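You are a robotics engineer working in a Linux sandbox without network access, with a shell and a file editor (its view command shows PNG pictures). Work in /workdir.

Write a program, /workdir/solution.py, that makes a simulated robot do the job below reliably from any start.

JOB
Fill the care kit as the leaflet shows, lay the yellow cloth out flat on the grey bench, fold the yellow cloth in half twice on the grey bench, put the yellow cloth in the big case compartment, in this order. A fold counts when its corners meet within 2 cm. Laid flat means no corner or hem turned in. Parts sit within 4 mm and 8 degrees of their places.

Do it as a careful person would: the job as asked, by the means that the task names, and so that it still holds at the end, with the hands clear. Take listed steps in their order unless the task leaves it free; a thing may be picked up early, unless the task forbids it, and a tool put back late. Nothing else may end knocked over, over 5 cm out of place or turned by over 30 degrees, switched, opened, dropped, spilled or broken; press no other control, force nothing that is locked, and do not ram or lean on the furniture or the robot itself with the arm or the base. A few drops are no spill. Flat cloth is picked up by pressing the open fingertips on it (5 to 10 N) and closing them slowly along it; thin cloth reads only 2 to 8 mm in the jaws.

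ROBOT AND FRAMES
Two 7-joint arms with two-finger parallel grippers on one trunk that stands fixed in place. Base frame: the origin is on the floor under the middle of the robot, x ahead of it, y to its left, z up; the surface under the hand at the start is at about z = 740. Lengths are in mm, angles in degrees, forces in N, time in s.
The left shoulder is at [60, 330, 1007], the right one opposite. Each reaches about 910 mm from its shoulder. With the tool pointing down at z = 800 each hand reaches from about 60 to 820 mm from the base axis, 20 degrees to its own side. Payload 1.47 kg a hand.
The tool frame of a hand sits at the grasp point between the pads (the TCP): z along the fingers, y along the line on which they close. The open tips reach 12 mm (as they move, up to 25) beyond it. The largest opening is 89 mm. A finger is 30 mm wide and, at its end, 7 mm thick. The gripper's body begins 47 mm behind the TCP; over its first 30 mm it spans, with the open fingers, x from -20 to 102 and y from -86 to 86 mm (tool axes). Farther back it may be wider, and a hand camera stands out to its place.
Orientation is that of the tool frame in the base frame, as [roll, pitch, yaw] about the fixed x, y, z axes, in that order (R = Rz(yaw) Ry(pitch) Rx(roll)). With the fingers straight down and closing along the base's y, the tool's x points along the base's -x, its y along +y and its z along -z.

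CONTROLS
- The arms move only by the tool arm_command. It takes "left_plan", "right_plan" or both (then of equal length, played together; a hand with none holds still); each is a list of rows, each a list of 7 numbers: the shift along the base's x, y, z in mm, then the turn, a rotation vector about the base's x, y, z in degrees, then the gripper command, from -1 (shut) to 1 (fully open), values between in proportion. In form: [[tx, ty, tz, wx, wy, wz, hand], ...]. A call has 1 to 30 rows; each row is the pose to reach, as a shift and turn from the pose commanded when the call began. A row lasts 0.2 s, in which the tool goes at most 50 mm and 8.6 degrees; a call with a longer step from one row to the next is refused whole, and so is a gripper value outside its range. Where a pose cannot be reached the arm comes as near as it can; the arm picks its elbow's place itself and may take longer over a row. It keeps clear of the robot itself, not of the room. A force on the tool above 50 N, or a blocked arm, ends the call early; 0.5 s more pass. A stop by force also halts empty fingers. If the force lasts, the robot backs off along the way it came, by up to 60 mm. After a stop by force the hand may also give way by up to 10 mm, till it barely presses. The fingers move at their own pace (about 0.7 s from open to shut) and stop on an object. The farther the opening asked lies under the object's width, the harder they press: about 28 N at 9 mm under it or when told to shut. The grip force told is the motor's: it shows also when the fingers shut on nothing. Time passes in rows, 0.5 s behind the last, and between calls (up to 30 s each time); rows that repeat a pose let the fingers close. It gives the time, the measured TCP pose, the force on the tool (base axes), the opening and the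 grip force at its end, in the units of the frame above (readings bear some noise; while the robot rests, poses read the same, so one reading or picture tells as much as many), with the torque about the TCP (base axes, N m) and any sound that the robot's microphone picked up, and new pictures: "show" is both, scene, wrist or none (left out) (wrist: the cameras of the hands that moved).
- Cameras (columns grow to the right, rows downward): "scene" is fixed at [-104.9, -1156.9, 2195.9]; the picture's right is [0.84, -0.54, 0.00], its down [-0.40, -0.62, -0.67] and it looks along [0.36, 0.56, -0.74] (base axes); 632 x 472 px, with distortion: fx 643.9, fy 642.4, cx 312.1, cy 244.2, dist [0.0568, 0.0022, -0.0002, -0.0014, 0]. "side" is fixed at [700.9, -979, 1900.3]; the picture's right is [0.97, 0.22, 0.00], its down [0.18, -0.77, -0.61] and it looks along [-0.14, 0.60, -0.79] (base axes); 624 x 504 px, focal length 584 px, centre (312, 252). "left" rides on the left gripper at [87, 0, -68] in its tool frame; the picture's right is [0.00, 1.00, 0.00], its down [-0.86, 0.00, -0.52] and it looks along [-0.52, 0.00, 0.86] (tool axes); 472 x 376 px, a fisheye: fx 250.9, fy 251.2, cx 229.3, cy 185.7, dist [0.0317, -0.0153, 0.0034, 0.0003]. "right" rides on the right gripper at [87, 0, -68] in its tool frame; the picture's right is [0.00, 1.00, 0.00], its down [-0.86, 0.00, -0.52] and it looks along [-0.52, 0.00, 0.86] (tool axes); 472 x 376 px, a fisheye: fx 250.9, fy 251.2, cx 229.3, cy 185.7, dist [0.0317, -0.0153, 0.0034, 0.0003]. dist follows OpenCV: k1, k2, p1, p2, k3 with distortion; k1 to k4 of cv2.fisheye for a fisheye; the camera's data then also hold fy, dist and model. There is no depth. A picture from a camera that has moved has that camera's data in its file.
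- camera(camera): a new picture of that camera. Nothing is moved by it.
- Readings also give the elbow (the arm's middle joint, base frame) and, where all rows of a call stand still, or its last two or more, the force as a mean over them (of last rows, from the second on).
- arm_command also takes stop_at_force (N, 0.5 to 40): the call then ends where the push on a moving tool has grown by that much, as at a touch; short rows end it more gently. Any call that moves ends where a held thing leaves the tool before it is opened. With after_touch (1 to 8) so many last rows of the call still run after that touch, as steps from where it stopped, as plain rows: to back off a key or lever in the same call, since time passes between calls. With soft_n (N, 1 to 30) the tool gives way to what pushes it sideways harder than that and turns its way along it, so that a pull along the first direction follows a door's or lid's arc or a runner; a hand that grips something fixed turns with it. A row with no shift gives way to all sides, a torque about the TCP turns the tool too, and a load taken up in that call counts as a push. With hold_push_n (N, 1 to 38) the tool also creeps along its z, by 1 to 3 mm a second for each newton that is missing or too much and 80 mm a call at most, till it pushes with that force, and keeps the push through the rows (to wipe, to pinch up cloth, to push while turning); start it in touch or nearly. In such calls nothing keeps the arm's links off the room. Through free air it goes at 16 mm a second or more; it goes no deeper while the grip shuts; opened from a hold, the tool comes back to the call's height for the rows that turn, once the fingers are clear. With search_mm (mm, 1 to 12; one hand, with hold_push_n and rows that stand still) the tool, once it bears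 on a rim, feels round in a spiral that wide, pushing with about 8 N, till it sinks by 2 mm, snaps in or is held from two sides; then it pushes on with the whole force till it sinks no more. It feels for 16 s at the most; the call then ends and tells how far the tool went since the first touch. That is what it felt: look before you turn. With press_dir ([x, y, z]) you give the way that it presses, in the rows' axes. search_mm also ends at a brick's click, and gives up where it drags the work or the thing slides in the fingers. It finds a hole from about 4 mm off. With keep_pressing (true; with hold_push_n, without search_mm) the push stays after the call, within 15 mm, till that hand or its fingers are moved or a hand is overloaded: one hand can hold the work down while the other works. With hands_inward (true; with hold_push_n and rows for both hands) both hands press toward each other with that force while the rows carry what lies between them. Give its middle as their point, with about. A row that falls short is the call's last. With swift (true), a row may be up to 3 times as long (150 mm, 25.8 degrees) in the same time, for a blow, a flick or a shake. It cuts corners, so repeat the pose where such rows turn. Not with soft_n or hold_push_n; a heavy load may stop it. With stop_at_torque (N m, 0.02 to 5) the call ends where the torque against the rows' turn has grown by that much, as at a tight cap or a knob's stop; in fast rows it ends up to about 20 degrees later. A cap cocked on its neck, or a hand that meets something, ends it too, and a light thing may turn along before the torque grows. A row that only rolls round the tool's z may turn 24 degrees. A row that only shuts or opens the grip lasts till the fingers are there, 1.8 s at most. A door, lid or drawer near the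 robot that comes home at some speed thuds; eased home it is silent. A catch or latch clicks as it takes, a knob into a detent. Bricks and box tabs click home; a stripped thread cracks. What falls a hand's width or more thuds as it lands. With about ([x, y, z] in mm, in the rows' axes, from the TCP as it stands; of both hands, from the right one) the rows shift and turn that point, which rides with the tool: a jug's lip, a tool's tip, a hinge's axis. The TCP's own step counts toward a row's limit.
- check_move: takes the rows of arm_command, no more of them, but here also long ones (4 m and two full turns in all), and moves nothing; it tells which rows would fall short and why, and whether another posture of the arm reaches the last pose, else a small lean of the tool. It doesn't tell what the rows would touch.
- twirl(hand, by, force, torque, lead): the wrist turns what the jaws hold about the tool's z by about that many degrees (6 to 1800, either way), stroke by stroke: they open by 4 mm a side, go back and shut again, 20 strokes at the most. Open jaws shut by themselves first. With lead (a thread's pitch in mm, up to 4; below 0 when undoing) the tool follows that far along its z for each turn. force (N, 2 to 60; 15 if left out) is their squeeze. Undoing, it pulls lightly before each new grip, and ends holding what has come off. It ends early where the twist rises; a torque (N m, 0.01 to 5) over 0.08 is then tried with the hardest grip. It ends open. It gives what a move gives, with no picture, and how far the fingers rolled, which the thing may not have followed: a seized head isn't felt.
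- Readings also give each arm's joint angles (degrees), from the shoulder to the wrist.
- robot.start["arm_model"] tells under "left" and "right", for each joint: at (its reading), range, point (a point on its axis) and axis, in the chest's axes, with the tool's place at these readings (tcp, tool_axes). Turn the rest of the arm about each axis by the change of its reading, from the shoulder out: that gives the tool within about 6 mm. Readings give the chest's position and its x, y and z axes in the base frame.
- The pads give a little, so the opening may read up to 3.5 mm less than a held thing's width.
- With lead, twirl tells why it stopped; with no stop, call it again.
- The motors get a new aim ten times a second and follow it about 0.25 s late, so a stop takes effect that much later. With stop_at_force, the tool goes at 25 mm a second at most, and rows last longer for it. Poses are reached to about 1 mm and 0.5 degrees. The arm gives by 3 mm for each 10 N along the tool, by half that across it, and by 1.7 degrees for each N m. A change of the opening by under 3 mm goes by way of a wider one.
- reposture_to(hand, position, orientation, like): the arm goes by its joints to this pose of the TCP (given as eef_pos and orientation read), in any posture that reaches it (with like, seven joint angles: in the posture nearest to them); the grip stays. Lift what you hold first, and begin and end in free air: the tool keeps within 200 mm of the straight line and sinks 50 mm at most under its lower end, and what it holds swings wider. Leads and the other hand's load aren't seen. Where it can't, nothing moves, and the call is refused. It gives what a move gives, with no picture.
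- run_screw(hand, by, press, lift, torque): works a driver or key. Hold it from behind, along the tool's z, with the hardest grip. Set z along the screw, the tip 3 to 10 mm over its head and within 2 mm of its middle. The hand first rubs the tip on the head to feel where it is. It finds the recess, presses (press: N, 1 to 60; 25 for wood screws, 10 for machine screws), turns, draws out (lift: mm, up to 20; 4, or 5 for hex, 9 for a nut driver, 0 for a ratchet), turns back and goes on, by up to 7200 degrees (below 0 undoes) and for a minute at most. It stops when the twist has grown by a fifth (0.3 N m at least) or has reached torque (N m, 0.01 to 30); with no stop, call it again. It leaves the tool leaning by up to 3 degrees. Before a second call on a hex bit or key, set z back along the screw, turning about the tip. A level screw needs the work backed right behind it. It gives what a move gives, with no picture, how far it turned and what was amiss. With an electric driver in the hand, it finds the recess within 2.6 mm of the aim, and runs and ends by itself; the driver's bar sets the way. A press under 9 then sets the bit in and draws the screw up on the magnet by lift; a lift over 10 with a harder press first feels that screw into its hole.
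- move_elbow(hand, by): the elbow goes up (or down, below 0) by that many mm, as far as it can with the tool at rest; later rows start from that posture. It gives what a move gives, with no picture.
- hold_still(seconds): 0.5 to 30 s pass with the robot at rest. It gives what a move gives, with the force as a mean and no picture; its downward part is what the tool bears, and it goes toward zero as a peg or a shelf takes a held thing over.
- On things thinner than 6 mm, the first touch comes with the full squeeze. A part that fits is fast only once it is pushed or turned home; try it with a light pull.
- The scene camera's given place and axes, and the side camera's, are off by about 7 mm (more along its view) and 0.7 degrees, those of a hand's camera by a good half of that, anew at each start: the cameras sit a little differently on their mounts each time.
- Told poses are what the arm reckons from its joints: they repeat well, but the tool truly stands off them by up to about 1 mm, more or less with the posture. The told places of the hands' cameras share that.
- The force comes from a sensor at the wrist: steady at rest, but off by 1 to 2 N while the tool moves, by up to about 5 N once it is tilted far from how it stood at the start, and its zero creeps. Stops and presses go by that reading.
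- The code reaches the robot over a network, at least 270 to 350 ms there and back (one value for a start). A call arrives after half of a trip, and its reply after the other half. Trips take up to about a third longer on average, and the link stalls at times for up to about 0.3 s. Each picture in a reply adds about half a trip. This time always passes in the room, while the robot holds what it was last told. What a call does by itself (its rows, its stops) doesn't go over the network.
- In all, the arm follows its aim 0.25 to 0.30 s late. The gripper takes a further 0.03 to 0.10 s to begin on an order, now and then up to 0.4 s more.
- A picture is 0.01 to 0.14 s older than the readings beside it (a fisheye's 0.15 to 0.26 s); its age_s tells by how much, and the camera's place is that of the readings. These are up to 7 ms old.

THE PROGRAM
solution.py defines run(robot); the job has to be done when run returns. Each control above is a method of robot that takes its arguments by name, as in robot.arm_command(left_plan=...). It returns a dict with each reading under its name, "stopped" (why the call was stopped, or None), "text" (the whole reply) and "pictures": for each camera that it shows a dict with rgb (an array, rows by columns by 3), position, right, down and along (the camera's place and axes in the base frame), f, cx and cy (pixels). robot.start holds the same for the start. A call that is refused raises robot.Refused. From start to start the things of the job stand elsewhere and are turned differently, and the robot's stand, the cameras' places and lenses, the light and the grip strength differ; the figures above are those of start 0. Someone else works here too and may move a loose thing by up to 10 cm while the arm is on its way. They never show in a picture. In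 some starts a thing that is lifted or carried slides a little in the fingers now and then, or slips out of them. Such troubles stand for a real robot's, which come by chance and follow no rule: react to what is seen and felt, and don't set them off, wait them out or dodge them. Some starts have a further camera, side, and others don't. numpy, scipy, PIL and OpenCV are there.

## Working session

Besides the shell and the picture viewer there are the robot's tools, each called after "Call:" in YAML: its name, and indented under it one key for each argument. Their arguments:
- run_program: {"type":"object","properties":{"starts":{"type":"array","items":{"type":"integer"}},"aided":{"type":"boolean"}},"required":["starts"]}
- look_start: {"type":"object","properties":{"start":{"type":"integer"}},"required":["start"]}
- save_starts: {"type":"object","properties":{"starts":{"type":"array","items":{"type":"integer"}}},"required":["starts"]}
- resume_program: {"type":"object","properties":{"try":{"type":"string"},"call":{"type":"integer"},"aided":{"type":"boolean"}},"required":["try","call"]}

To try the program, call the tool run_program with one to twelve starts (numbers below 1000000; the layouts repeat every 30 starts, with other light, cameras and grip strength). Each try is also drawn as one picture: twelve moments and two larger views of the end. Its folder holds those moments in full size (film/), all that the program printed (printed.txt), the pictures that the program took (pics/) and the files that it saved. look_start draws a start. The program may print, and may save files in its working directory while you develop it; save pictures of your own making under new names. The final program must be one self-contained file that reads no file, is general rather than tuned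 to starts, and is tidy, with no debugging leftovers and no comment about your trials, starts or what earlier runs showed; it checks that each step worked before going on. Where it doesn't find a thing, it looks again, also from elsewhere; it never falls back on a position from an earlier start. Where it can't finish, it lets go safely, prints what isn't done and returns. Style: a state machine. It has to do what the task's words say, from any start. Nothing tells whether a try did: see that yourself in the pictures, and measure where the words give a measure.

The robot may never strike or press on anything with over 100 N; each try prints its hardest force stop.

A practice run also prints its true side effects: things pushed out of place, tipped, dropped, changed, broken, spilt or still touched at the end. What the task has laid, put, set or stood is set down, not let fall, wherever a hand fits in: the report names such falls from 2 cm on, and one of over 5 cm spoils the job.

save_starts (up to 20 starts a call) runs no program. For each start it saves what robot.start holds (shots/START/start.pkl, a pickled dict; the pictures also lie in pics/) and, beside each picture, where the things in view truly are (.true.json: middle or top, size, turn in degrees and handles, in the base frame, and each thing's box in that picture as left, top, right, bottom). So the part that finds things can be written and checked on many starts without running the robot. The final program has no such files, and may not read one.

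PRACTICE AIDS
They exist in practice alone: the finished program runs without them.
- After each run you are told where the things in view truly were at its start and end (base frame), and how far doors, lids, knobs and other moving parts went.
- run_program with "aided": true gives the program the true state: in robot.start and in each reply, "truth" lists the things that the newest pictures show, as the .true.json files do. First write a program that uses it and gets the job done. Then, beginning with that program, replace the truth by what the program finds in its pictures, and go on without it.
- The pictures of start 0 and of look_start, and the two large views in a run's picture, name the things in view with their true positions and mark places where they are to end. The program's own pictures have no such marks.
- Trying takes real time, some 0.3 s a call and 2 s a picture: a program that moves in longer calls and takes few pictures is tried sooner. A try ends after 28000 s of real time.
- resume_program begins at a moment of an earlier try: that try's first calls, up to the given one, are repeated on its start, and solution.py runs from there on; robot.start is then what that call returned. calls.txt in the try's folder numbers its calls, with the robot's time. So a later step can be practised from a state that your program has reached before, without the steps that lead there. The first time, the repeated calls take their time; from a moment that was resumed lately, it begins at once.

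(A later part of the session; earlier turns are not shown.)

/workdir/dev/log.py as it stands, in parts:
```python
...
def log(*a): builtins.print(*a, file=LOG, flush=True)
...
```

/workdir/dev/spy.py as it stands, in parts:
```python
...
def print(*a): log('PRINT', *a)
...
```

View /workdir/v/a.png

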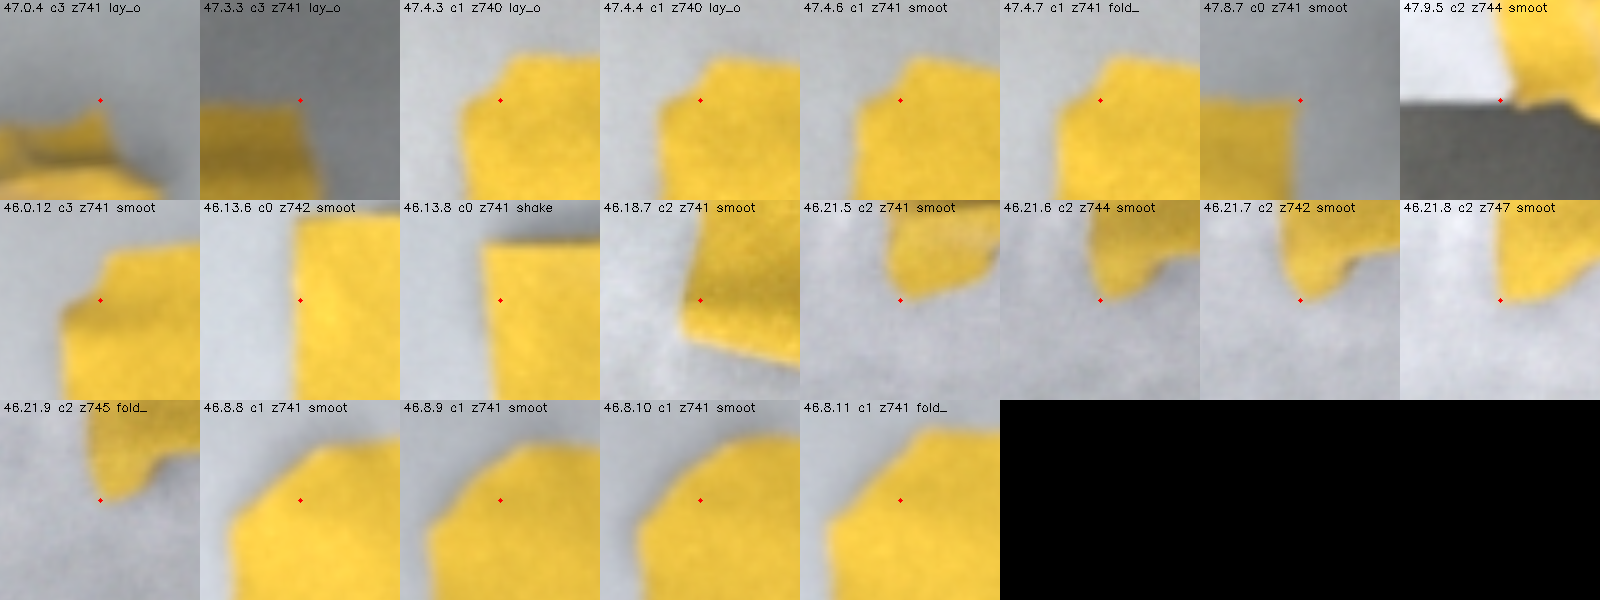

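```bash
cd /workdir && cat src/c_vision.py src/e_grips.py
```

```text
# ------------------------------------------------------------------ pictures

def hand_boxes(opening):
    """Boxes that enclose a hand, in its tool axes: fingertips, fingers, joints, links, body, motor, camera, wrist."""
    tip, half = tip_reach(opening), opening / 2
    boxes = [((-15, half, tip - 13), (15, half + 7, tip)), ((-15, half, tip - 42), (15, half + 12, tip - 13)),
             ((-16, half, -60), (16, half + 20, tip - 42)), ((-16, half / 2, -75), (16, 58 + 0.32 * opening, tip - 60))]
    boxes = [box for (x0, y0, z0), (x1, y1, z1) in boxes for box in (((x0, y0, z0), (x1, y1, z1)), ((x0, -y1, z0), (x1, -y0, z1)))]
    return np.array(boxes + [((-25, -53, -155), (30, 53, -47)), ((-57, -35, -120), (-25, 35, -83)),
                             ((30, -16, -100), (105, 16, -50)), ((-40, -40, -300), (40, 40, -155))], float)


def surface(boxes, spacing):
    """Points all over the faces of some boxes."""
    points = []
    for low, high in boxes:
        grid = np.stack(np.meshgrid(*(np.linspace(a, b, int((b - a) / spacing) + 2) for a, b in zip(low, high))), -1).reshape(-1, 3)
        points.append(grid[((grid == low) | (grid == high)).any(1)])
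    return np.vstack(points)


MOUNT_DOUBT = np.array([4.0, 4.0, 6.0, 0.4, 0.4, 0.4])

# Ranges of hue (degrees), saturation and value (percent, the bench being 56), and how telling a match is.
COLOURS = {
    "orange": ((15, 23), (65, 95), (25, 150), 1.0), "handle": ((22, 30), (47, 69), (22, 90), 1.0),
    "brown": ((13, 28), (48, 95), (8, 48), 1.0), "label": ((26, 62), (10, 26), (22, 150), 0.5),
    "blue": ((208, 226), (45, 95), (15, 150), 1.0), "red": ((-8, 10), (58, 95), (20, 150), 1.0),
    "green": ((115, 150), (32, 70), (15, 60), 1.0), "gold": ((36, 68), (38, 90), (8, 150), 1.0),
    "white": ((-180, 180), (-9, 13), (28, 150), 0.15), "black": ((-180, 180), (-9, 110), (-9, 25), 0.4),
    "foam": ((-180, 180), (-9, 16), (5, 32), 1.0), "wood": ((25, 37), (28, 50), (35, 150), 1.0),
    "paper": ((0, 50), (4, 30), (35, 150), 1.0), "bench": ((-180, 180), (-9, 4), (25, 150), 1.0),
    "bristle": ((-20, 50), (9, 45), (2, 30), 0.7), "yellow": ((36, 58), (44, 150), (14, 150), 1.0),
}


class Camera:
    """What is learnt about a hand's camera: how it really sits on its mount, and its colour cast."""

    def __init__(self):
        self.mount = np.zeros(6)
        self.gain = None


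class View:
    """One fisheye picture of a hand's camera."""

    def __init__(self, picture, camera, hand_pose, opening):
        self.camera, self.hand_pose, self.opening = camera, hand_pose, opening
        self.told = Pose(picture["position"], np.array([picture["right"], picture["down"], picture["along"]]).T)
        self.focal, self.centre = vec(picture["f"], picture["fy"]), vec(picture["cx"], picture["cy"])
        self.bend = vec(picture["dist"][3::-1], 1)
        rgb = np.asarray(picture["rgb"], np.float32)
        if camera.gain is None:
            light = rgb.mean(-1)
            grey = (np.ptp(rgb, axis=-1) < 0.3 * light) & (light > np.median(light))
            camera.gain = 142 / np.median(rgb[grey], axis=0)
        self.rgb = rgb * camera.gain
        self.hsv = cv2.cvtColor(cv2.GaussianBlur(self.rgb / 255, (0, 0), 0.6), cv2.COLOR_RGB2HSV) * np.float32([1, 100, 100])
        self.clear = cv2.circle(np.zeros(rgb.shape[:2], np.float32), tuple(map(int, self.centre)), 267, 1, -1)
        self.evidence_for = {}
        for box in hand_boxes(opening)[:9]:
            self.hide(hand_pose(surface([box], 20)))

    def pose(self, mount=None):
        return self.told @ Pose().moved(self.camera.mount if mount is None else mount)

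    def project(self, points, mount=None):
        seen = self.pose(mount).own(points)
        radius = np.maximum(np.hypot(seen[..., 0], seen[..., 1]), 1e-9)
        angle = np.minimum(np.arctan2(radius, seen[..., 2]), 1.5)
        return self.centre + self.focal * seen[..., :2] * (angle * np.polyval(self.bend, angle ** 2) / radius)[..., None]

    def rays(self, pixels):
        offset = (np.asarray(pixels, float) - self.centre) / self.focal
        angle = bent = norm(offset)
        for _ in range(4):
            angle = bent / np.polyval(self.bend, angle ** 2)
        return np.concatenate([unit(offset) * np.sin(angle)[..., None], np.cos(angle)[..., None]], -1) @ self.pose().axes.T

    def hide(self, points):
        """Marks what lies behind a body with these points as out of sight: clear is 0 there, elsewhere 1."""
        outline = cv2.convexHull(np.int32(np.round(self.project(points))))
        cv2.polylines(cv2.fillConvexPoly(self.clear, outline, 0), [outline], True, 0, 2)
        self.evidence_for = {}

    def share_of(self, colour, fade=6):
        """For each pixel, from 0 to 1, how well it has that colour; fade is the range of saturation in which that changes."""
        share = 1.0
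        for channel, (low, high), softness in zip(range(3), COLOURS[colour], (3, fade, 6)):
            off = self.hsv[..., channel] - (low + high) / 2
            inside = (high - low) / 2 - abs(wrap(off) if channel == 0 else off)
            share = share * np.clip(0.5 + inside / softness, 0, 1)
        return share.astype(np.float32)

    def evidence(self, colour):
        """For each pixel, how much it speaks for that colour (or, below zero, against it)."""
        if colour not in self.evidence_for:
            self.evidence_for[colour] = (self.share_of(colour) * (COLOURS[colour][3] + 0.45) - 0.45) * self.clear
        return self.evidence_for[colour]

    def on_level(self, pixels, z):
        """The points at height z that these pixels show."""
        eye, rays = self.pose().place, self.rays(pixels)
        return eye + rays * ((z - eye[2]) / np.minimum(rays[..., 2], -0.05))[..., None]


def sample(image, pixels, outside=0.0):
    """The image's values at these pixels, of any array shape."""
    flat = np.asarray(pixels, np.float32).reshape(-1, 2)
    sheet = np.resize(flat, (len(flat) // 1024 + 1, 1024, 2))
    values = cv2.remap(image, sheet, None, cv2.INTER_LINEAR, borderMode=cv2.BORDER_CONSTANT, borderValue=[outside] * 4)
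    return values.reshape(-1, *image.shape[2:])[:len(flat)].reshape(np.shape(pixels)[:-1] + image.shape[2:])


def find_edges(view, points, tangents, sense, reach):
    """Looks across projected lines, reach pixels to each side, for the edges that they make in the picture.
    With sense +1 or -1 the picture has to get lighter to the line's right or left, with 0 any change counts.
    Returns the edges' pixels, their normals and how sure each is."""
    pixels = view.project(points)
    along = unit(view.project(points + 0.3 * tangents) - pixels)
    across = along @ [[0, 1], [-1, 0]]
    offsets = np.arange(-reach - 2, reach + 2.1, 0.5)
    comb = pixels[:, None, None] + offsets[:, None, None] * across[:, None, None] + np.c_[[-1.2, 0, 1.2]] * along[:, None, None]
    slope = ndimage.gaussian_filter1d(sample(view.rgb, comb).mean(2), 1.4, axis=1, order=1, mode="nearest")
    strength = np.where(sense[:, None] == 0, norm(slope) / 1.7, sense[:, None] * slope.mean(-1))
    strength *= sample(view.clear, comb[:, :, 1]) > 0.99
    middle = strength[:, 1:-1]
    peaks = (middle > strength[:, :-2]) & (middle > strength[:, 2:]) & (strength[:, :-2] > 0) & (strength[:, 2:] > 0)
    best = np.argmax(middle * peaks * np.exp(-0.5 * (offsets[1:-1] / reach) ** 2), axis=1)
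    before, peak, after = (strength[np.arange(len(best)), best + k] for k in range(3))
    offset = offsets[best + 1] + 0.25 * (before - after) / np.minimum(before - 2 * peak + after, -1e-6)
    sure = np.clip(peak / 3, 0, 1) * peaks[np.arange(len(best)), best]
    return pixels + np.where(sure > 0, offset, 0)[:, None] * across, across, sure


def fit_to_edges(thing, pose, views, doubt, reaches=(4, 3, 2, 2), remount=False):
    """Moves a thing till its contours lie on the pictures' edges. doubt(pose) gives what is known beforehand,
    as misses in standard deviations. With remount, the camera's place on its mount is fitted too.
    Returns the pose and the share of the contours in sight that found their edge."""
    camera, share = views[0].camera, 0.0
    for reach in np.repeat(reaches, 2):
        marks, in_sight = [], 0
        for view in views:
            points, tangents, sense = thing.contours(pose.own(view.pose().place))
            marks.append((view, points, *find_edges(view, pose(points), tangents @ pose.axes.T, sense, reach)))
            in_sight += sample(view.clear, view.project(pose(points))).sum()

        def misses(change):
            now, mount = pose.moved(change[:6]), camera.mount + (change[6:] if remount else 0)
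            return vec(*[np.sum((view.project(now(points), mount) - pixels) * normals, -1)
                         for view, points, pixels, normals, _ in marks], doubt(now), mount / MOUNT_DOUBT)

        steps = 0.01 * np.eye(12 if remount else 6)
        miss, sure = misses(0 * steps[0]), vec(*[mark[-1] for mark in marks])
        jacobian = np.array([misses(step) - miss for step in steps]).T / 0.01
        weights, change = np.ones(len(miss)), 0 * steps[0]
        for _ in range(5):
            left = (miss + jacobian @ change)[:len(sure)]
            weights[:len(sure)] = 0.6 * sure / (1 + (left / (0.25 * reach)) ** 2)
            change = -np.linalg.solve(jacobian.T * weights @ jacobian + 0.02 * np.eye(len(steps)), jacobian.T * weights @ miss)
        pose, share = pose.moved(change[:6]), np.sum(sure * (abs(left) < 0.8)) / max(in_sight, 30)
        if remount:
            camera.mount = camera.mount + change[6:]
    return pose, share


def colour_match(thing, places, axes, views):
    """For many poses of a thing: its area (square mm, summed over the views) that shows in the right colours,
    less what does not."""
    own_places, own_normals, colours = thing.skin
    points = own_places @ axes.transpose(0, 2, 1) + places[:, None]
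    normals = own_normals @ axes.transpose(0, 2, 1)
    score = np.zeros(len(places))
    for view in views:
        area = np.maximum(np.einsum("ijk,ijk->ij", normals, unit(view.pose().place - points)), 0)
        pixels = view.project(points)
        for colour in set(colours):
            patches = colours == colour
            score += np.sum(area[:, patches] * sample(view.evidence(colour), pixels[:, patches]), 1)
    return score


def evolve(rate, places, axes, shift, swivel, rounds=9):
    """Breeds from the given poses the one that rate likes best; shift and swivel give the first steps' sizes."""
    random = np.random.default_rng(0)
    for scale in 0.72 ** np.arange(rounds):
        best = np.argsort(-rate(places, axes))[:int(4 + 20 * scale)]
        parents = np.tile(best, 130 // len(best))
        noise = random.normal(size=(2, len(parents), 3)) * scale * (np.arange(len(parents)) >= len(best))[:, None]
        places, axes = places[parents] + noise[0] * shift, turn(noise[1] * swivel) @ axes[parents]
    best = np.argmax(rate(places, axes))
    return Pose(places[best], axes[best])


def colour_spots(views, colour, points, count):
    """Those of the points, well apart, on which most views show a patch of that colour."""
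    votes = sum(sample(cv2.GaussianBlur(view.share_of(colour) * view.clear, (0, 0), 5), view.project(points)) for view in views)
    spots = []
    while len(spots) < count and votes.max() > 0.1:
        spots.append(points[np.argmax(votes)])
        votes[norm(points[:, :2] - spots[-1][:2]) < 60] = 0
    return spots


# --------------------------------------------------------------------- grips

END_GRIP = 28.0


def hand_points(*openings):
    """Points all over a hand at these openings, in its tool axes: those of the fingers, and the others."""
    fingers = surface([box for opening in openings for box in hand_boxes(opening)[:4]], 8)
    return fingers, surface(hand_boxes(max(openings))[4:], 22)


def gap_between(one, one_opening, other, other_opening):
    """How far apart two hands are at these poses."""
    points = other.own(one(np.vstack(hand_points(one_opening))))[:, None]
    low, high = hand_boxes(other_opening).transpose(1, 0, 2)
    return outside_by(np.maximum(low - points, points - high)).min()


class Room:
    """Tells where a hand fits in among the things on the bench, and where its arm reaches."""

    def __init__(self, ground, model):
        self.ground, self.model = ground, model
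        self.tight, self.snug, self.wide = (ground.widened(by) for by in (2, 6, 12))

    def cost(self, places, axes, openings, steepest):
        """What speaks against each of many tool poses; infinite where one is impossible."""
        tilt = angle_between(axes[:, :, 2], -UP)
        wrist = places - 247 * axes[:, :, 2] - self.model.shoulder
        twist = abs(wrap(bearing(-axes[:, :, 0].T) - bearing(wrist.T)))
        cost = 2.5 * (tilt / steepest) ** 2 + np.maximum(norm(wrist) - 660, 0) / 30 + np.maximum(70 - twist, 0) / 60
        outward = np.sum(axes[:, :2, 2] * unit(wrist[:, :2]), -1)
        cost += 4 * np.maximum(outward - 0.45, 0)
        cost[(tilt > steepest + 0.5) | (norm(wrist) > 715) | (outward > 0.72)] = np.inf
        left = np.isfinite(cost)
        fingers, others = (points @ axes[left].transpose(0, 2, 1) + places[left, None] for points in hand_points(*openings))
        on_the_way = others - 45 * axes[left, None, :, 2]
        for ground, points, least, penalty in ((self.tight, fingers, 1.0, np.inf), (self.snug, fingers, 1.0, 1.0),
                                               (self.wide, fingers, 1.0, 0.3), (self.wide, fingers, 3.0, 0.3),
                                               (self.snug, others, 4.0, np.inf), (self.wide, others, 10.0, 0.7),
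                                               (self.snug, on_the_way, 4.0, np.inf)):
            cost[left] += np.where(ground.clearance(points).min(1, initial=np.inf) < least, penalty, 0)
        return cost

    def reaches(self, pose):
        """Whether the arm can take that pose, with its links clear of everything."""
        links = self.model.links(*pose)
        return links is not None and self.wide.clearance(links[:, None] + 50 * np.vstack([np.eye(3), -np.eye(3)])).min() > 10


def grips_on(part, side=1):
    """Ways to hold a part across its width, from its top's side (1) or its bottom's (-1):
    the tool's pose in the part's frame, and what speaks against it."""
    radii, heights = part.profile[1:-1].T
    widest = [z for z in np.arange(heights[0], heights[-1]) if np.interp(z, heights, radii) > part.radius - 1.2]
    tip, grips = tip_reach(2 * part.radius), []
    for pitch, rise, depth, slide in product(range(-90, 91, 15), (4, 14, 19, 28), (1, 8), (0, -22, 22) if part.stretch else (0,)):
        axes = turn([0, pitch, 0]) @ down(0)
        fingertips = vec(slide + depth * axes[0, 2], 0, rise + 15 * abs(axes[0, 2]) - part.half_height)
        grip = Pose(axes=np.diag([1, side, side])) @ Pose(fingertips - tip * axes[:, 2], axes)
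        line = grip.own([[slide, 0, z] for z in widest])
        contact = np.sum((abs(line[:, 0]) < 15) & (line[:, 2] < tip) & (line[:, 2] > tip - 35))
        if contact >= 8 and grip.own(part.rims)[:, 2].min() > -41 and (pitch or depth == 1):
            grips.append((grip, max(20 - contact, 0) / 10 + abs(slide) / 30 + (pitch != 0) * (8 - depth) / 14))
    return grips


def end_grips_on(part, rolls):
    """Ways to hold a long part near one end, from the sides that these turns about its length bring up."""
    grips = []
    for roll, askew, pitch, slide in product(rolls, (0, -14, 14), (0, 15, 30), (-END_GRIP, END_GRIP)):
        axes = turn([roll + askew, 0, 0]) @ turn([0, pitch * np.sign(slide), 0]) @ down(0)
        grips.append((Pose(vec(slide, 0, 0) - 21 * axes[:, 2], axes), pitch / 30 + abs(askew) / 6))
    return grips


def width_in(part, grip):
    return np.ptp(grip.own(part.rims)[:, 1])


def turned_ways(part, pose):
    """The poses that cannot be told from this one, as the part is round or alike at both ends."""
    if not part.stretch:
        pose = pose @ level_pose(0, 0, 0, bearing(pose.axes[2]))
    return [pose @ level_pose(0, 0, 0, spin) for spin in range(0, 360, 180 if part.stretch else 15)]


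def backed_off(pose, height):
    """The pose from which a hand comes in along its fingers, with its TCP at least at that height."""
    return pose @ Pose([0, 0, min((height - pose.place[2]) / pose.axes[2, 2], -65)])


@dataclass
class Move:
    """A plan to take a part from where it is to a goal."""
    part: Part
    grip: Pose
    opening: float
    start: Pose
    goal: Pose


def plan_move(part, grips, pose, goals, room, steepest):
    """The best Move of a part to any of the goals, with the tool leaning there by no more than steepest;
    None if there is none."""
    if not goals:
        return None
    starts, width = turned_ways(part, pose), width_in(part, grips[0][0])
    openings = (width + 14, width + 7)

    def costs(poses, opening, limit):
        places = np.stack([pose([grip.place for grip, _ in grips]) for pose in poses], 1).reshape(-1, 3)
        axes = np.stack([pose.axes @ [grip.axes for grip, _ in grips] for pose in poses], 1).reshape(-1, 3, 3)
        return room.cost(places, axes, (opening, width), limit).reshape(len(grips), -1)

    taking = np.stack([costs(starts, openings[0], 48), costs(starts, openings[1], 48) + 1], -1)
    if np.isinf(taking).all():
        return None
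    leaving = costs(goals, openings[1], steepest) + np.c_[[cost for _, cost in grips]]
    for _ in range(120):
        k = np.argmin(taking.min((1, 2)) + leaving.min(1))
        (start, opening), goal = divmod(np.argmin(taking[k]), 2), np.argmin(leaving[k])
        take, leave = starts[start] @ grips[k][0], goals[goal] @ grips[k][0]
        if not np.isfinite(taking[k, start, opening] + leaving[k, goal]):
            break
        alike = [np.allclose(grip.axes, grips[k][0].axes) for grip, _ in grips]
        if not (room.reaches(take) and room.reaches(backed_off(take, HOVER_Z))):
            taking[alike, start] = np.inf
        elif not (room.reaches(leave) and room.reaches(leave.raised(70))):
            leaving[alike, goal] = np.inf
        else:
            return Move(part, grips[k][0], openings[opening], starts[start], goals[goal])
    return None
```

```bash
cd /workdir && cat src/d_things.py
```

```text
# -------------------------------------------------------------------- things

class Part:
    """A part of the kit: a profile turned about its z axis and drawn out along x by stretch to each side.
    The profile runs from the middle of the bottom to the middle of the top as (radius, z, colour up to there)."""

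    def __init__(self, name, pocket, marks, profile, stretch=0.0):
        self.name, self.pocket, self.marks, self.stretch = name, vec(pocket), marks, stretch
        self.profile = np.array([point[:2] for point in profile], float)
        self.colours = np.array([point[2] for point in profile[1:]])
        self.alike_when_flipped = len(set(self.colours)) == 1
        self.radius, self.half_height = self.profile.max(0)
        self.slopes = unit(np.diff(self.profile, axis=0) @ [[0, -1], [1, 0]])
        self.skin = self.skin_patches(self.radius / 3.5 + stretch / 20)
        self.shell = self.skin_patches(1.5)[0]
        self.rims = np.vstack([self.around(radius, z, 6.0)[0] for radius, z in self.profile[1:-1]])

    def around(self, radius, z, spacing):
        """Points round the part at one height, with their level outward directions."""
        count = max(int(2 * np.pi * radius / spacing), 4)
        outward = np.c_[toward((np.arange(count) + 0.5) * 360 / count).T, np.zeros(count)]
        middles = np.sign(outward[:, :1]) * [self.stretch, 0, 0]
        along = np.arange(spacing / 2 - self.stretch, self.stretch, spacing)[:, None] * [1, 0, 0]
        outward = np.vstack([outward, 0 * along + [0, 1, 0], 0 * along - [0, 1, 0]])
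        return np.vstack([middles, along, along]) + outward * radius + UP * z, outward

    def skin_patches(self, spacing):
        """Places, normals times area, and colours of small patches that cover the part."""
        places, normals, colours = [], [], []
        for first, last, slope, colour in zip(self.profile, self.profile[1:], self.slopes, self.colours):
            count = int(np.ceil(norm(last - first) / spacing))
            for radius, z in first + np.outer(np.arange(count) + 0.5, last - first) / count:
                points, outward = self.around(radius, z, spacing)
                area = norm(last - first) / count * (2 * np.pi * radius + 4 * self.stretch) / len(points)
                places.append(points)
                normals.append((outward * slope[0] + UP * slope[1]) * area)
                colours += [colour] * len(points)
        return np.vstack(places), np.vstack(normals), np.array(colours)

    def distance(self, points):
        """Roughly how far points, in the part's own axes, lie outside it."""
        out = np.hypot(np.maximum(abs(points[..., 0]) - self.stretch, 0), points[..., 1])
        radius, z = self.profile[1:-1].T
        return outside_by(np.stack([out - np.interp(points[..., 2], z, radius), abs(points[..., 2]) - self.half_height], -1))

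    def contours(self, eye):
        """Points and directions of the lines that show from an eye (own axes): outlines and changes of colour."""
        points, tangents = [], []
        for k in range(1, len(self.profile) - 1):
            ring, outward = self.around(*self.profile[k], 3.0)
            lower, upper = (np.sum((outward * s[0] + UP * s[1]) * (eye - ring), -1) > 0 for s in self.slopes[k - 1:k + 1])
            shows = (lower != upper) | (lower & (self.colours[k - 1] != self.colours[k]))
            points.append(ring[shows])
            tangents.append(np.cross(UP, outward[shows]))
        for first, last, slope in zip(self.profile, self.profile[1:], self.slopes):
            for radius, z in np.linspace(first, last, int(norm(last - first) / 3) + 2)[1:-1] if slope[0] > 0.5 else []:
                for side in (-1, 1):
                    middle = vec(np.sign(-side * eye[1]) * self.stretch, 0, z)
                    cosine = (radius - slope[1] / slope[0] * (eye[2] - z)) / norm(eye[:2] - middle[:2])
                    if abs(cosine) < 1:
                        outward = vec(toward(bearing(eye - middle) + side * np.degrees(np.arccos(cosine))), 0)
                        points.append([middle + outward * radius])
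                        tangents.append([UP * slope[0] - outward * slope[1]])
        points, tangents = np.vstack(points), np.vstack(tangents)
        sight = points[:, None] + unit(eye - points)[:, None] * np.arange(1, 70, 2)[:, None]
        free = self.distance(sight).min(1) > -0.25
        return points[free], tangents[free], np.zeros(free.sum())

    def seek(self, views, points, ground):
        """The pose near one of the points that best explains the views, and how far to trust it (0 to 1)."""
        patches, _, colours = self.skin
        stances = np.array([turn([0, 0, yaw]) @ turn([roll, 0, 0]) for yaw in range(0, 360, 20) for roll in (0, 0, 25, 55, 90, 90, 180)])
        scatter = np.random.default_rng(1).normal(size=(len(stances), 3)) * 4
        leads = []
        for mark in self.marks:
            middle = patches[colours == mark].mean(0)
            for spot in colour_spots(views, mark, points, 6):
                seeing = [view for view in views if sample(view.clear, view.project(spot)) > 0]
                places = spot - stances @ middle + scatter
                if len(seeing) > 1:
                    leads.append((self.rest_and_rate(places, stances, seeing, ground).max(), places, middle, seeing))
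        best = (None, 0.0)
        for _, places, middle, seeing in sorted(leads, key=lambda lead: -lead[0])[:3]:
            rough = evolve(lambda *poses: self.rest_and_rate(*poses, seeing, ground), places, stances, 5, 14)
            for start, bonus in [(rough, 1.0)] + [(level, 1.05) for level in self.levelled(rough, middle, ground)]:
                pose, share = fit_to_edges(self, start, seeing, near(start, 3, 6))
                best = max(best, (pose, bonus * self.trust(pose, seeing, share)), key=lambda found: found[1])
            if best[1] > 0.55:
                break
        return best

    def trust(self, pose, views, share):
        """The share of contours found, lessened where too little of the part shows in its colours."""
        places, normals, colours = self.skin
        matched, in_sight = 0.0, 1.0
        for view, colour in product(views, set(colours)):
            points = pose(places[colours == colour])
            area = np.sum(normals[colours == colour] @ pose.axes.T * unit(view.pose().place - points), 1).clip(0)
            area *= COLOURS[colour][3] * sample(view.clear, view.project(points))
            matched += area @ (sample(view.evidence(colour), view.project(points)) > 0)
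            in_sight += area.sum()
        return share * min(matched / in_sight / 0.25, 1)

    def rest_and_rate(self, places, axes, views, ground):
        """Lowers or raises the places till the part rests on the ground, and rates its colours there."""
        places[:, 2] -= self.height_over(ground, places, axes)
        return colour_match(self, places, axes, views)

    def height_over(self, ground, places, axes):
        points = self.rims @ axes.transpose(0, 2, 1) + places[:, None]
        return ground.clearance(points).min(1)

    def levelled(self, pose, kept, ground):
        """Poses near this one in which the part stands or lies level, with its own point kept staying in place."""
        axis = pose.axes[:, 2]
        for level in (UP * np.sign(axis[2]), unit(axis * [1, 1, 0])):
            if angle_between(axis, level) < 65:
                axes = swing(axis, level) @ pose.axes
                place = pose(kept) - axes @ kept
                yield Pose(place - UP * self.height_over(ground, place[None], axes[None]), axes)

    def settled(self, pose, ground):
        """The pose made exactly level, if it nearly is and the ground under it lets it be so."""
        if self.alike_when_flipped and self.tilt(pose) > 90:
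            pose = pose @ Pose(axes=turn([180, 0, 0]))
        quarter = min((0, 90, 180), key=lambda tilt: abs(tilt - self.tilt(pose)))
        up = {0: UP, 180: -UP, 90: unit(pose.axes[2] * [1 - bool(self.stretch), 1, 0])}[quarter]
        level = Pose(pose.place, swing(pose.axes @ up, UP) @ pose.axes)
        level = level.raised(-self.height_over(ground, level.place[None], level.axes[None])[0])
        below = level(self.skin[0][self.skin[0] @ up < (self.skin[0] @ up).min() + 1.5])
        borne = np.mean(ground.clearance(below) < 2.5)
        return level if angle_between(pose.axes @ up, UP) < 9 and borne > 0.6 else pose

    def resting_doubt(self, pose):
        """Doubt for fit_to_edges about a part that was seen at rest before."""
        level = abs(pose.axes[2]).max() > 0.9999 or abs(pose.axes[2, 2]) < 0.001
        return near(pose, [3, 3, 0.2], [0.2, 0.2, 4]) if level else near(pose, [2, 2, 1], 4)

    def squeezed(self, held):
        """Its pose in tool axes once the pads have turned it square to them and pushed it to their middle."""
        across = held.axes[1] * [not self.stretch, 1, bool(self.stretch)]
        across = across * (abs(across) == abs(across).max()) if self.stretch else across
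        return Pose(held.place * [1, 0, 1], swing(unit(held.axes @ across), [0, 1, 0]) @ held.axes)

    def tilt(self, pose):
        return angle_between(pose.axes[:, 2], UP)

    def seat(self):
        """Its pose in the case when it is in its pocket."""
        return Pose(vec(self.pocket[:2], Case.POCKET_FLOOR + self.half_height))


def near(known, shift, tilt, axes=np.eye(3)):
    """Doubt for fit_to_edges: a pose lies about that far from the known one, along and about these axes."""
    return lambda pose: vec((pose.place - known.place) @ axes / shift, turn_vector(pose.axes @ known.axes.T) @ axes / tilt)


def outside_by(excess):
    """The distance from a box-like solid, given by how much each of its bounds is exceeded."""
    return norm(np.maximum(excess, 0)) + np.minimum(excess.max(-1), 0)


# In the leaflet's order: name, pocket (x, y in the case, and radius), colours to look for, profile.
PARTS = [
    Part("wax tin", (-61.4, -126.3, 28.2), ["green", "gold"], [
        (0, -13, "gold"), (25, -13, "gold"), (26, -12, "gold"), (26.9, 11.4, "gold"), (25, 13, "gold"),
        (23.8, 13, "gold"), (0, 13, "green")]),
    Part("round sponge", (8.1, -129.3, 21.8), ["orange"], [
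        (0, -15, "orange"), (18.4, -15, "orange"), (20.5, -12.9, "orange"), (20.5, 12.9, "orange"),
        (18.4, 15, "orange"), (0, 15, "orange")]),
    Part("oil bottle", (67.5, -129.4, 15.8), ["brown"], [
        (0, -38, "brown"), (13.3, -38, "brown"), (14.7, -36.5, "brown"), (14.7, -21.5, "brown"), (14.7, 8.3, "label"),
        (14.6, 12.6, "brown"), (7.7, 24, "brown"), (9.4, 24.5, "white"), (9.3, 38, "white"), (0, 38, "white")]),
    Part("saddle brush", (-46.4, -65.8, 15.8), ["handle", "bristle"], [
        (0, -16.5, "bristle"), (12.8, -16.5, "bristle"), (13.6, -0.7, "bristle"), (14.6, -0.2, "handle"),
        (14.6, 14.6, "handle"), (12.8, 16.5, "handle"), (0, 16.5, "handle")], stretch=31.6),
    Part("grease tub", (30.9, -67.9, 18.8), ["blue"], [
        (0, -18, "white"), (16.3, -18, "white"), (17.2, -17, "white"), (17.2, 7.7, "white"), (17.5, 7.9, "blue"),
        (17.4, 18, "blue"), (0, 18, "blue")]),
    Part("paint bottle", (78.5, -71.9, 12.8), ["red"], [
        (0, -25, "black"), (10.4, -25, "black"), (11.7, -23.5, "black"), (11.7, -11.2, "black"), (11.7, 5.6, "label"),
        (11.6, 7.5, "black"), (9.8, 11.3, "black"), (10.2, 11.9, "red"), (10.1, 25, "red"), (0, 25, "red")]),
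]


def rectangle(x0, x1, y0, y1, z, spacing):
    return np.array([[x, y, z] for x in np.arange(x0 + spacing / 2, x1, spacing) for y in np.arange(y0 + spacing / 2, y1, spacing)])


class Case:
    """The case; its own frame lies in the middle of its rim, with the foam on the -y side."""
    RIM_Z, FLOOR, POCKET_FLOOR, FOAM_END = BENCH_Z + 42, -25.0, -12.0, -40.0

    def __init__(self, filled=()):
        foam, floor = rectangle(-100, 100, -165, -40, 0, 14), rectangle(-100, 100, -40, 165, -12, 14)
        for part in filled:
            foam = foam[part.distance(part.seat().own(foam)) > 2]
        places = np.vstack([foam, floor])
        self.skin = places, 0 * places + UP / len(places), np.array(["foam"] * len(foam) + ["wood"] * len(floor))
        self.open_pockets = []

    def seek(self, views, points, before):
        """The pose near one of the points that best explains the views, turned about as it was before, and its score."""
        best = (None, 0.0)
        for spot in colour_spots(views, "wood", points, 3):
            axes = turn(np.outer(np.linspace(-1, 1, 144), UP) * (30 if before else 180)) @ (before or Pose()).axes
            places = vec(spot[:2], self.RIM_Z) - axes @ [0, 60, 0] + np.random.default_rng(1).normal(size=(len(axes), 3)) * [25, 25, 0]
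            pose = evolve(lambda *poses: colour_match(self, *poses, views), places, axes, [25, 25, 0], [0, 0, 12], 12)
            best = max(best, (pose, colour_match(self, pose.place[None], pose.axes[None], views)[0] / len(views)), key=lambda f: f[1])
            if best[1] > 0.45:
                break
        return best

    def contours(self, eye):
        """The foam's outline and the rims of the open pockets, each running so that the lighter side is on its right."""
        z = self.FLOOR * (eye[1] > self.FOAM_END)
        sides = [((-95, -165, 0), (95, -165, 0)), ((100, -160, 0), (100, -45, 0)),
                 ((70, self.FOAM_END, z), (-70, self.FOAM_END, z)), ((-100, -45, 0), (-100, -160, 0))]
        points = [np.linspace(first, last, 30) for first, last in sides]
        tangents = [np.gradient(line, axis=0) for line in points]
        for part in self.open_pockets:
            ring, outward = part.around(part.pocket[2], 0, 5.0)
            points.append(ring + vec(part.pocket[:2], 0))
            tangents.append(np.cross(UP, outward))
        points = np.vstack(points)
        return points, unit(np.vstack(tangents)), np.ones(len(points))


class Leaflet:
    """The leaflet on its stand; its own frame lies in the middle of its lower edge, x pointing behind it."""
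    HALF_WIDTH, DEPTH, HEIGHT = 210.0, 193.0, 265.0
    CORNERS = np.array([[0, -HALF_WIDTH, 0], [0, HALF_WIDTH, 0], [DEPTH, HALF_WIDTH, HEIGHT], [DEPTH, -HALF_WIDTH, HEIGHT]])

    def __init__(self):
        slope = unit([self.DEPTH, 0, self.HEIGHT])
        along, upward = np.linspace(-200, 200, 30)[:, None] * [0, 1, 0], np.linspace(10, 150, 10)[:, None] * slope
        side = vec(0, self.HALF_WIDTH, 0)
        paper, bench = ([along + slope * off] + [upward + sign * (side - [0, off, 0]) for sign in (1, -1)] for off in (3, -3))
        paper += [rows + slope * 9 for rows in paper[:1]] + [along + slope * up for up in (40, 80, 120, 160)]
        bench += [along - [off, 0, 0] for off in (9, 20)]
        paper, bench = np.vstack(paper), np.vstack(bench)
        places = np.vstack([paper, bench])
        self.skin = places, 0 * places + UP, np.array(["paper"] * len(paper) + ["bench"] * len(bench))

    def seek(self, views, guess):
        scatter = np.random.default_rng(1).uniform(-1, 1, (2, 500, 3))
        pose = evolve(lambda *poses: colour_match(self, *poses, views), guess.place + scatter[0] * [70, 90, 0],
                      turn(scatter[1] * [0, 0, 20]) @ guess.axes, [12, 25, 0], [0, 0, 4], 12)
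        return pose, colour_match(self, pose.place[None], pose.axes[None], views)[0] / len(self.skin[0])


class Ground:
    """A map of how high things stand on the bench."""
    CORNER, CELL = np.array([50.0, -950.0]), 2.0

    def __init__(self, heights=None):
        self.heights = np.full((550, 900), BENCH_Z, np.float32) if heights is None else heights

    def with_block(self, pose, low, high, top):
        """Adds a block over a rectangle of a level frame; top gives its height there from its x."""
        cells = np.moveaxis(np.indices(self.heights.shape), 0, -1) * self.CELL + self.CORNER
        own = (cells - pose.place[:2]) @ pose.axes[:2, :2]
        inside = ((own >= low) & (own <= high)).all(-1)
        return Ground(np.where(inside, np.maximum(pose.place[2] + top(own[..., 0]), self.heights), self.heights).astype(np.float32))

    def with_points(self, points):
        heights = self.heights.copy()
        cells = np.clip(np.round((points[:, :2] - self.CORNER) / self.CELL).astype(int), 0, np.array(heights.shape) - 1)
        np.maximum.at(heights, tuple(cells.T), points[:, 2])
        return Ground(heights)

    def widened(self, by):
        size = 2 * int(by / self.CELL) + 1
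        return Ground(cv2.dilate(self.heights, cv2.getStructuringElement(cv2.MORPH_ELLIPSE, (size, size))))

    def clearance(self, points):
        return points[..., 2] - sample(self.heights, ((points[..., :2] - self.CORNER) / self.CELL)[..., ::-1], BENCH_Z)


def furnished(board, case, leaflet):
    """The ground with the work board, the case and the leaflet on it."""
    ground = Ground().with_block(board, (-185, -185), (185, 185), lambda x: 0)
    ground = ground.with_block(case, (-106, -171), (106, 171), lambda x: np.where(abs(x) > 100, 0, Case.FLOOR))
    for near, far in ((-171, Case.FOAM_END), (165, 171)):
        ground = ground.with_block(case, (-106, near), (106, far), lambda x: 0)
    return ground.with_block(leaflet, (-8, -Leaflet.HALF_WIDTH), (Leaflet.DEPTH, Leaflet.HALF_WIDTH),
                             lambda x: (x + 8) * Leaflet.HEIGHT / Leaflet.DEPTH)
```

```bash
cd /workdir && export OMP_NUM_THREADS=1 && grep -A16 "VAR 0_0y" runs/047_start9/log.txt | sed 's/ F\[[^]]*\]//g; s/ tips.*//' | cut -c1-200 | grep -v camera; grep -h "measure_bench f" runs/047*/log.txt | cut -c1-100; python3 - <<'E'
import re,glob
for d in sorted(glob.glob('/workdir/runs/047*')+glob.glob('/workdir/runs/046*')):
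    out=[]
    L=open(d+'/log.txt').read().split('STATE lay_out')[1:]
    for l in L:
        m=re.search(r"> pinch \[\('left', .*?\], ([\d.]+)\), \('right', .*?\], ([\d.]+)\)",l); v=re.search(r'VAR \S+ (\d+) ([-\d/]+)',l); t=re.search(r'TRUE ([\d.]+)',l)
        if m and v and t and float(t.group(1))<0.78: out.append(f'{m.group(1)}/{m.group(2)}:{v.group(2)}>{t.group(1)}')
    print(d[-11:],*out)
E
```

```text
VAR 0_0y 276 257/11/31/246
   PEEK 0 44 [[660, -78, 792], [639, -83, 1038], [621, 209, 1018], [669, 218, 803]]
  #134 [328.6 r31] arm_com   L [314.0, 208.9, 797.4] y-90 j7 116 w1.7 R [313.9, -68.9, 797.1] y90 j7 88 w2.0 
   PEEK 1 45 [[574, -73, 741], [311, -82, 755], [304, 204, 741], [557, 240, 741]]
  #136 [331.0 r12] arm_com   L [314.8, 207.7, 769.6] y-90 j7 115 w1.7 R [314.4, -69.4, 768.8] y90 j7 86 w2.0 
   PEEK 2 46 [[574, -73, 741], [299, -83, 741], [287, 202, 748], [557, 240, 741]]
  #138 [334.6 r15] arm_com   L [279.5, 207.7, 764.6] y-90 j7 118 w50.1 R [279.3, -69.2, 764.2] y90 j7 89 w50.1 
  #139 [336.3 r5] arm_com   L [278.8, 207.9, 803.5] y-90 j7 118 w49.6 R [279.4, -69.8, 802.7] y90 j7 92 w50.1 
   PEEK 3 47 [[562, -68, 741], [250, -87, 741], [238, 213, 744], [528, 246, 741]]
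STATE judge_cloth
  #141 [339.6 r4] arm_com   R [399.6, -311.0, 1000.9] y90 j7 68 w50.1 
  #142 [343.0 r4] arm_com   L [333.6, 43.5, 1086.2] y-90 j7 138 w88.8 
  #144 [345.6 r3] arm_com   L [482.8, 43.3, 1086.7] y-90 j7 130 w88.8 
   > measure_bench front 190.0 brink 444.3 zone [436.  19.] case [ 342.7 -400.7  782. ] mount [-2.04
   > measure_bench front 289.0 brink 544.9 zone [526. 120.] case [ 443.  -300.1  782. ] mount [-1.16
   > measure_bench front 290.0 brink 595.1 zone [526. 170.] case [ 442.5 -249.9  782. ] mount [2.066
   > measure_bench front 288.0 brink 494.4 zone [526.  70.] case [ 443.1 -350.6  782. ] mount [0.314
   > measure_bench front 338.0 brink 494.4 zone [526.  69.] case [ 492.4 -350.6  782. ] mount [-0.10
   > measure_bench front 238.0 brink 544.0 zone [484. 120.] case [ 392.1 -300.   782. ] mount [0.601
   > measure_bench front 189.0 brink 595.1 zone [435. 170.] case [ 341.8 -249.9  782. ] mount [1.676
   > measure_bench front 189.0 brink 595.5 zone [435. 170.] case [ 342.3 -250.5  782. ] mount [-2.13
   > measure_bench front 189.0 brink 495.1 zone [435.  70.] case [ 343.6 -349.9  782. ] mount [1.041
   > measure_bench front 190.0 brink 594.1 zone [436. 170.] case [ 342.1 -249.9  782. ] mount [-0.58
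   > measure_bench front 288.0 brink 645.1 zone [486. 220.] case [ 441.7 -199.9  782. ] mount [-1.70
   > measure_bench front 241.0 brink 494.4 zone [423.  69.] case [ 393.9 -350.6  782. ] mount [1.532
/046_start0
046_start10 2.0/2.0:44/199/11/157>0.46 2.5/2.5:254/14/0/-13>0.52 2.5/2.5:261/13/-6/-12>0.53 2.5/2.5:7/9/264/-22>0.5 3.6/2.5:15/15/247/-10>0.47 2.5/2.0:276/22/-33/205>0.73
046_start13 2.5/2.8:52/103/21/120>0.36 2.0/2.5:14/91/246/13>0.57
046_start14 2.1/2.7:10/203/12/96>0.47 2.1/2.3:252/12/35/144>0.62
046_start18 2.1/2.1:29/187/12/162>0.43 2.5/10.8:-6/14/253/-35>0.48 3.6/2.1:-1/8/219/9>0.46
/046_start2
046_start21 1.6/1.9:50/210/6/143>0.61
046_start25
/046_start3
/046_start5 2.5/2.2:3/165/1/194>0.47 3.2/2.2:29/166/259/16>0.67
/046_start6 2.1/3.1:28/119/8/144>0.45 2.1/2.1:234/178/38/40>0.63 2.4/3.8:203/190/17/17>0.73 2.1/2.4:13/258/273/22>0.77
/046_start8
/047_start0
/047_start1
047_start11 2.4/2.0:13/108/242/11>0.74
047_start15
/047_start2
047_start21 1.6/1.9:52/199/-2/137>0.54
047_start25
/047_start3 2.4/2.0:25/170/249/13>0.72
/047_start4 1.9/8.3:44/255/130/111>0.63
/047_start7 2.0/6.5:182/24/10/248>0.73
/047_start8 1.9/1.9:55/197/10/152>0.4 1.5/2.2:259/12/-5/-13>0.5 1.9/3.0:13/24/245/-24>0.53
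/047_start9 1.7/2.5:45/153/27/137>0.42
```

```bash
cd /workdir; ls; wc -l src/*.py dev/*.py; cat mk
```

```text
dev
mk
mkx
pics
runs
shots
solution.py
src
start0
v
   115 src/a_geometry.py
   178 src/b_motion.py
   205 src/c_vision.py
   289 src/d_things.py
   135 src/e_grips.py
   194 src/f_cloth.py
    74 src/g_worker.py
   268 src/h_kit.py
   461 src/i_cloth.py
    17 src/z_run.py
    95 dev/base.py
    98 dev/c.py
    20 dev/camu.py
     3 dev/clothonly.py
    24 dev/e1.py
    15 dev/e10.py
    29 dev/e11.py
    37 dev/e12.py
    52 dev/e13.py
    71 dev/e14.py
    17 dev/e15.py
    64 dev/e16.py
    28 dev/e17.py
    25 dev/e18.py
    29 dev/e19.py
    13 dev/e2.py
    37 dev/e20.py
    42 dev/e21.py
    29 dev/e22.py
    23 dev/e23.py
    46 dev/e24.py
    17 dev/e25.py
    42 dev/e3.py
    22 dev/e4.py
    23 dev/e5.py
   111 dev/e6.py
    17 dev/e7.py
    17 dev/e8.py
    32 dev/e9.py
    45 dev/env.py
     2 dev/kitonly.py
    20 dev/lay.py
    35 dev/log.py
    37 dev/mock.py
    49 dev/mock2.py
    31 dev/mock3.py
    16 dev/mont.py
    39 dev/prof.py
    23 dev/shots.py
     7 dev/show.py
    46 dev/spy.py
    39 dev/steps.py
    10 dev/story.py
     9 dev/sub.py
    10 dev/sum.py
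    10 dev/sv.py
    19 dev/t1.py
    15 dev/t10.py
    18 dev/t11.py
    16 dev/t12.py
    26 dev/t2.py
    17 dev/t3.py
    10 dev/t4.py
    15 dev/t5.py
    20 dev/t6.py
    17 dev/t7.py
    11 dev/t8.py
    36 dev/t9.py
     8 dev/trail.py
     6 dev/truth.py
    28 dev/vary.py
     9 dev/why.py
  3713 total
#!/bin/sh
# ./mk [dev files to insert before the run loop]
extra=""; for n in "$@"; do extra="$extra dev/$n.py"; done
cat src/[a-y]_*.py dev/log.py $extra src/z_run.py dev/spy.py > solution.py
```

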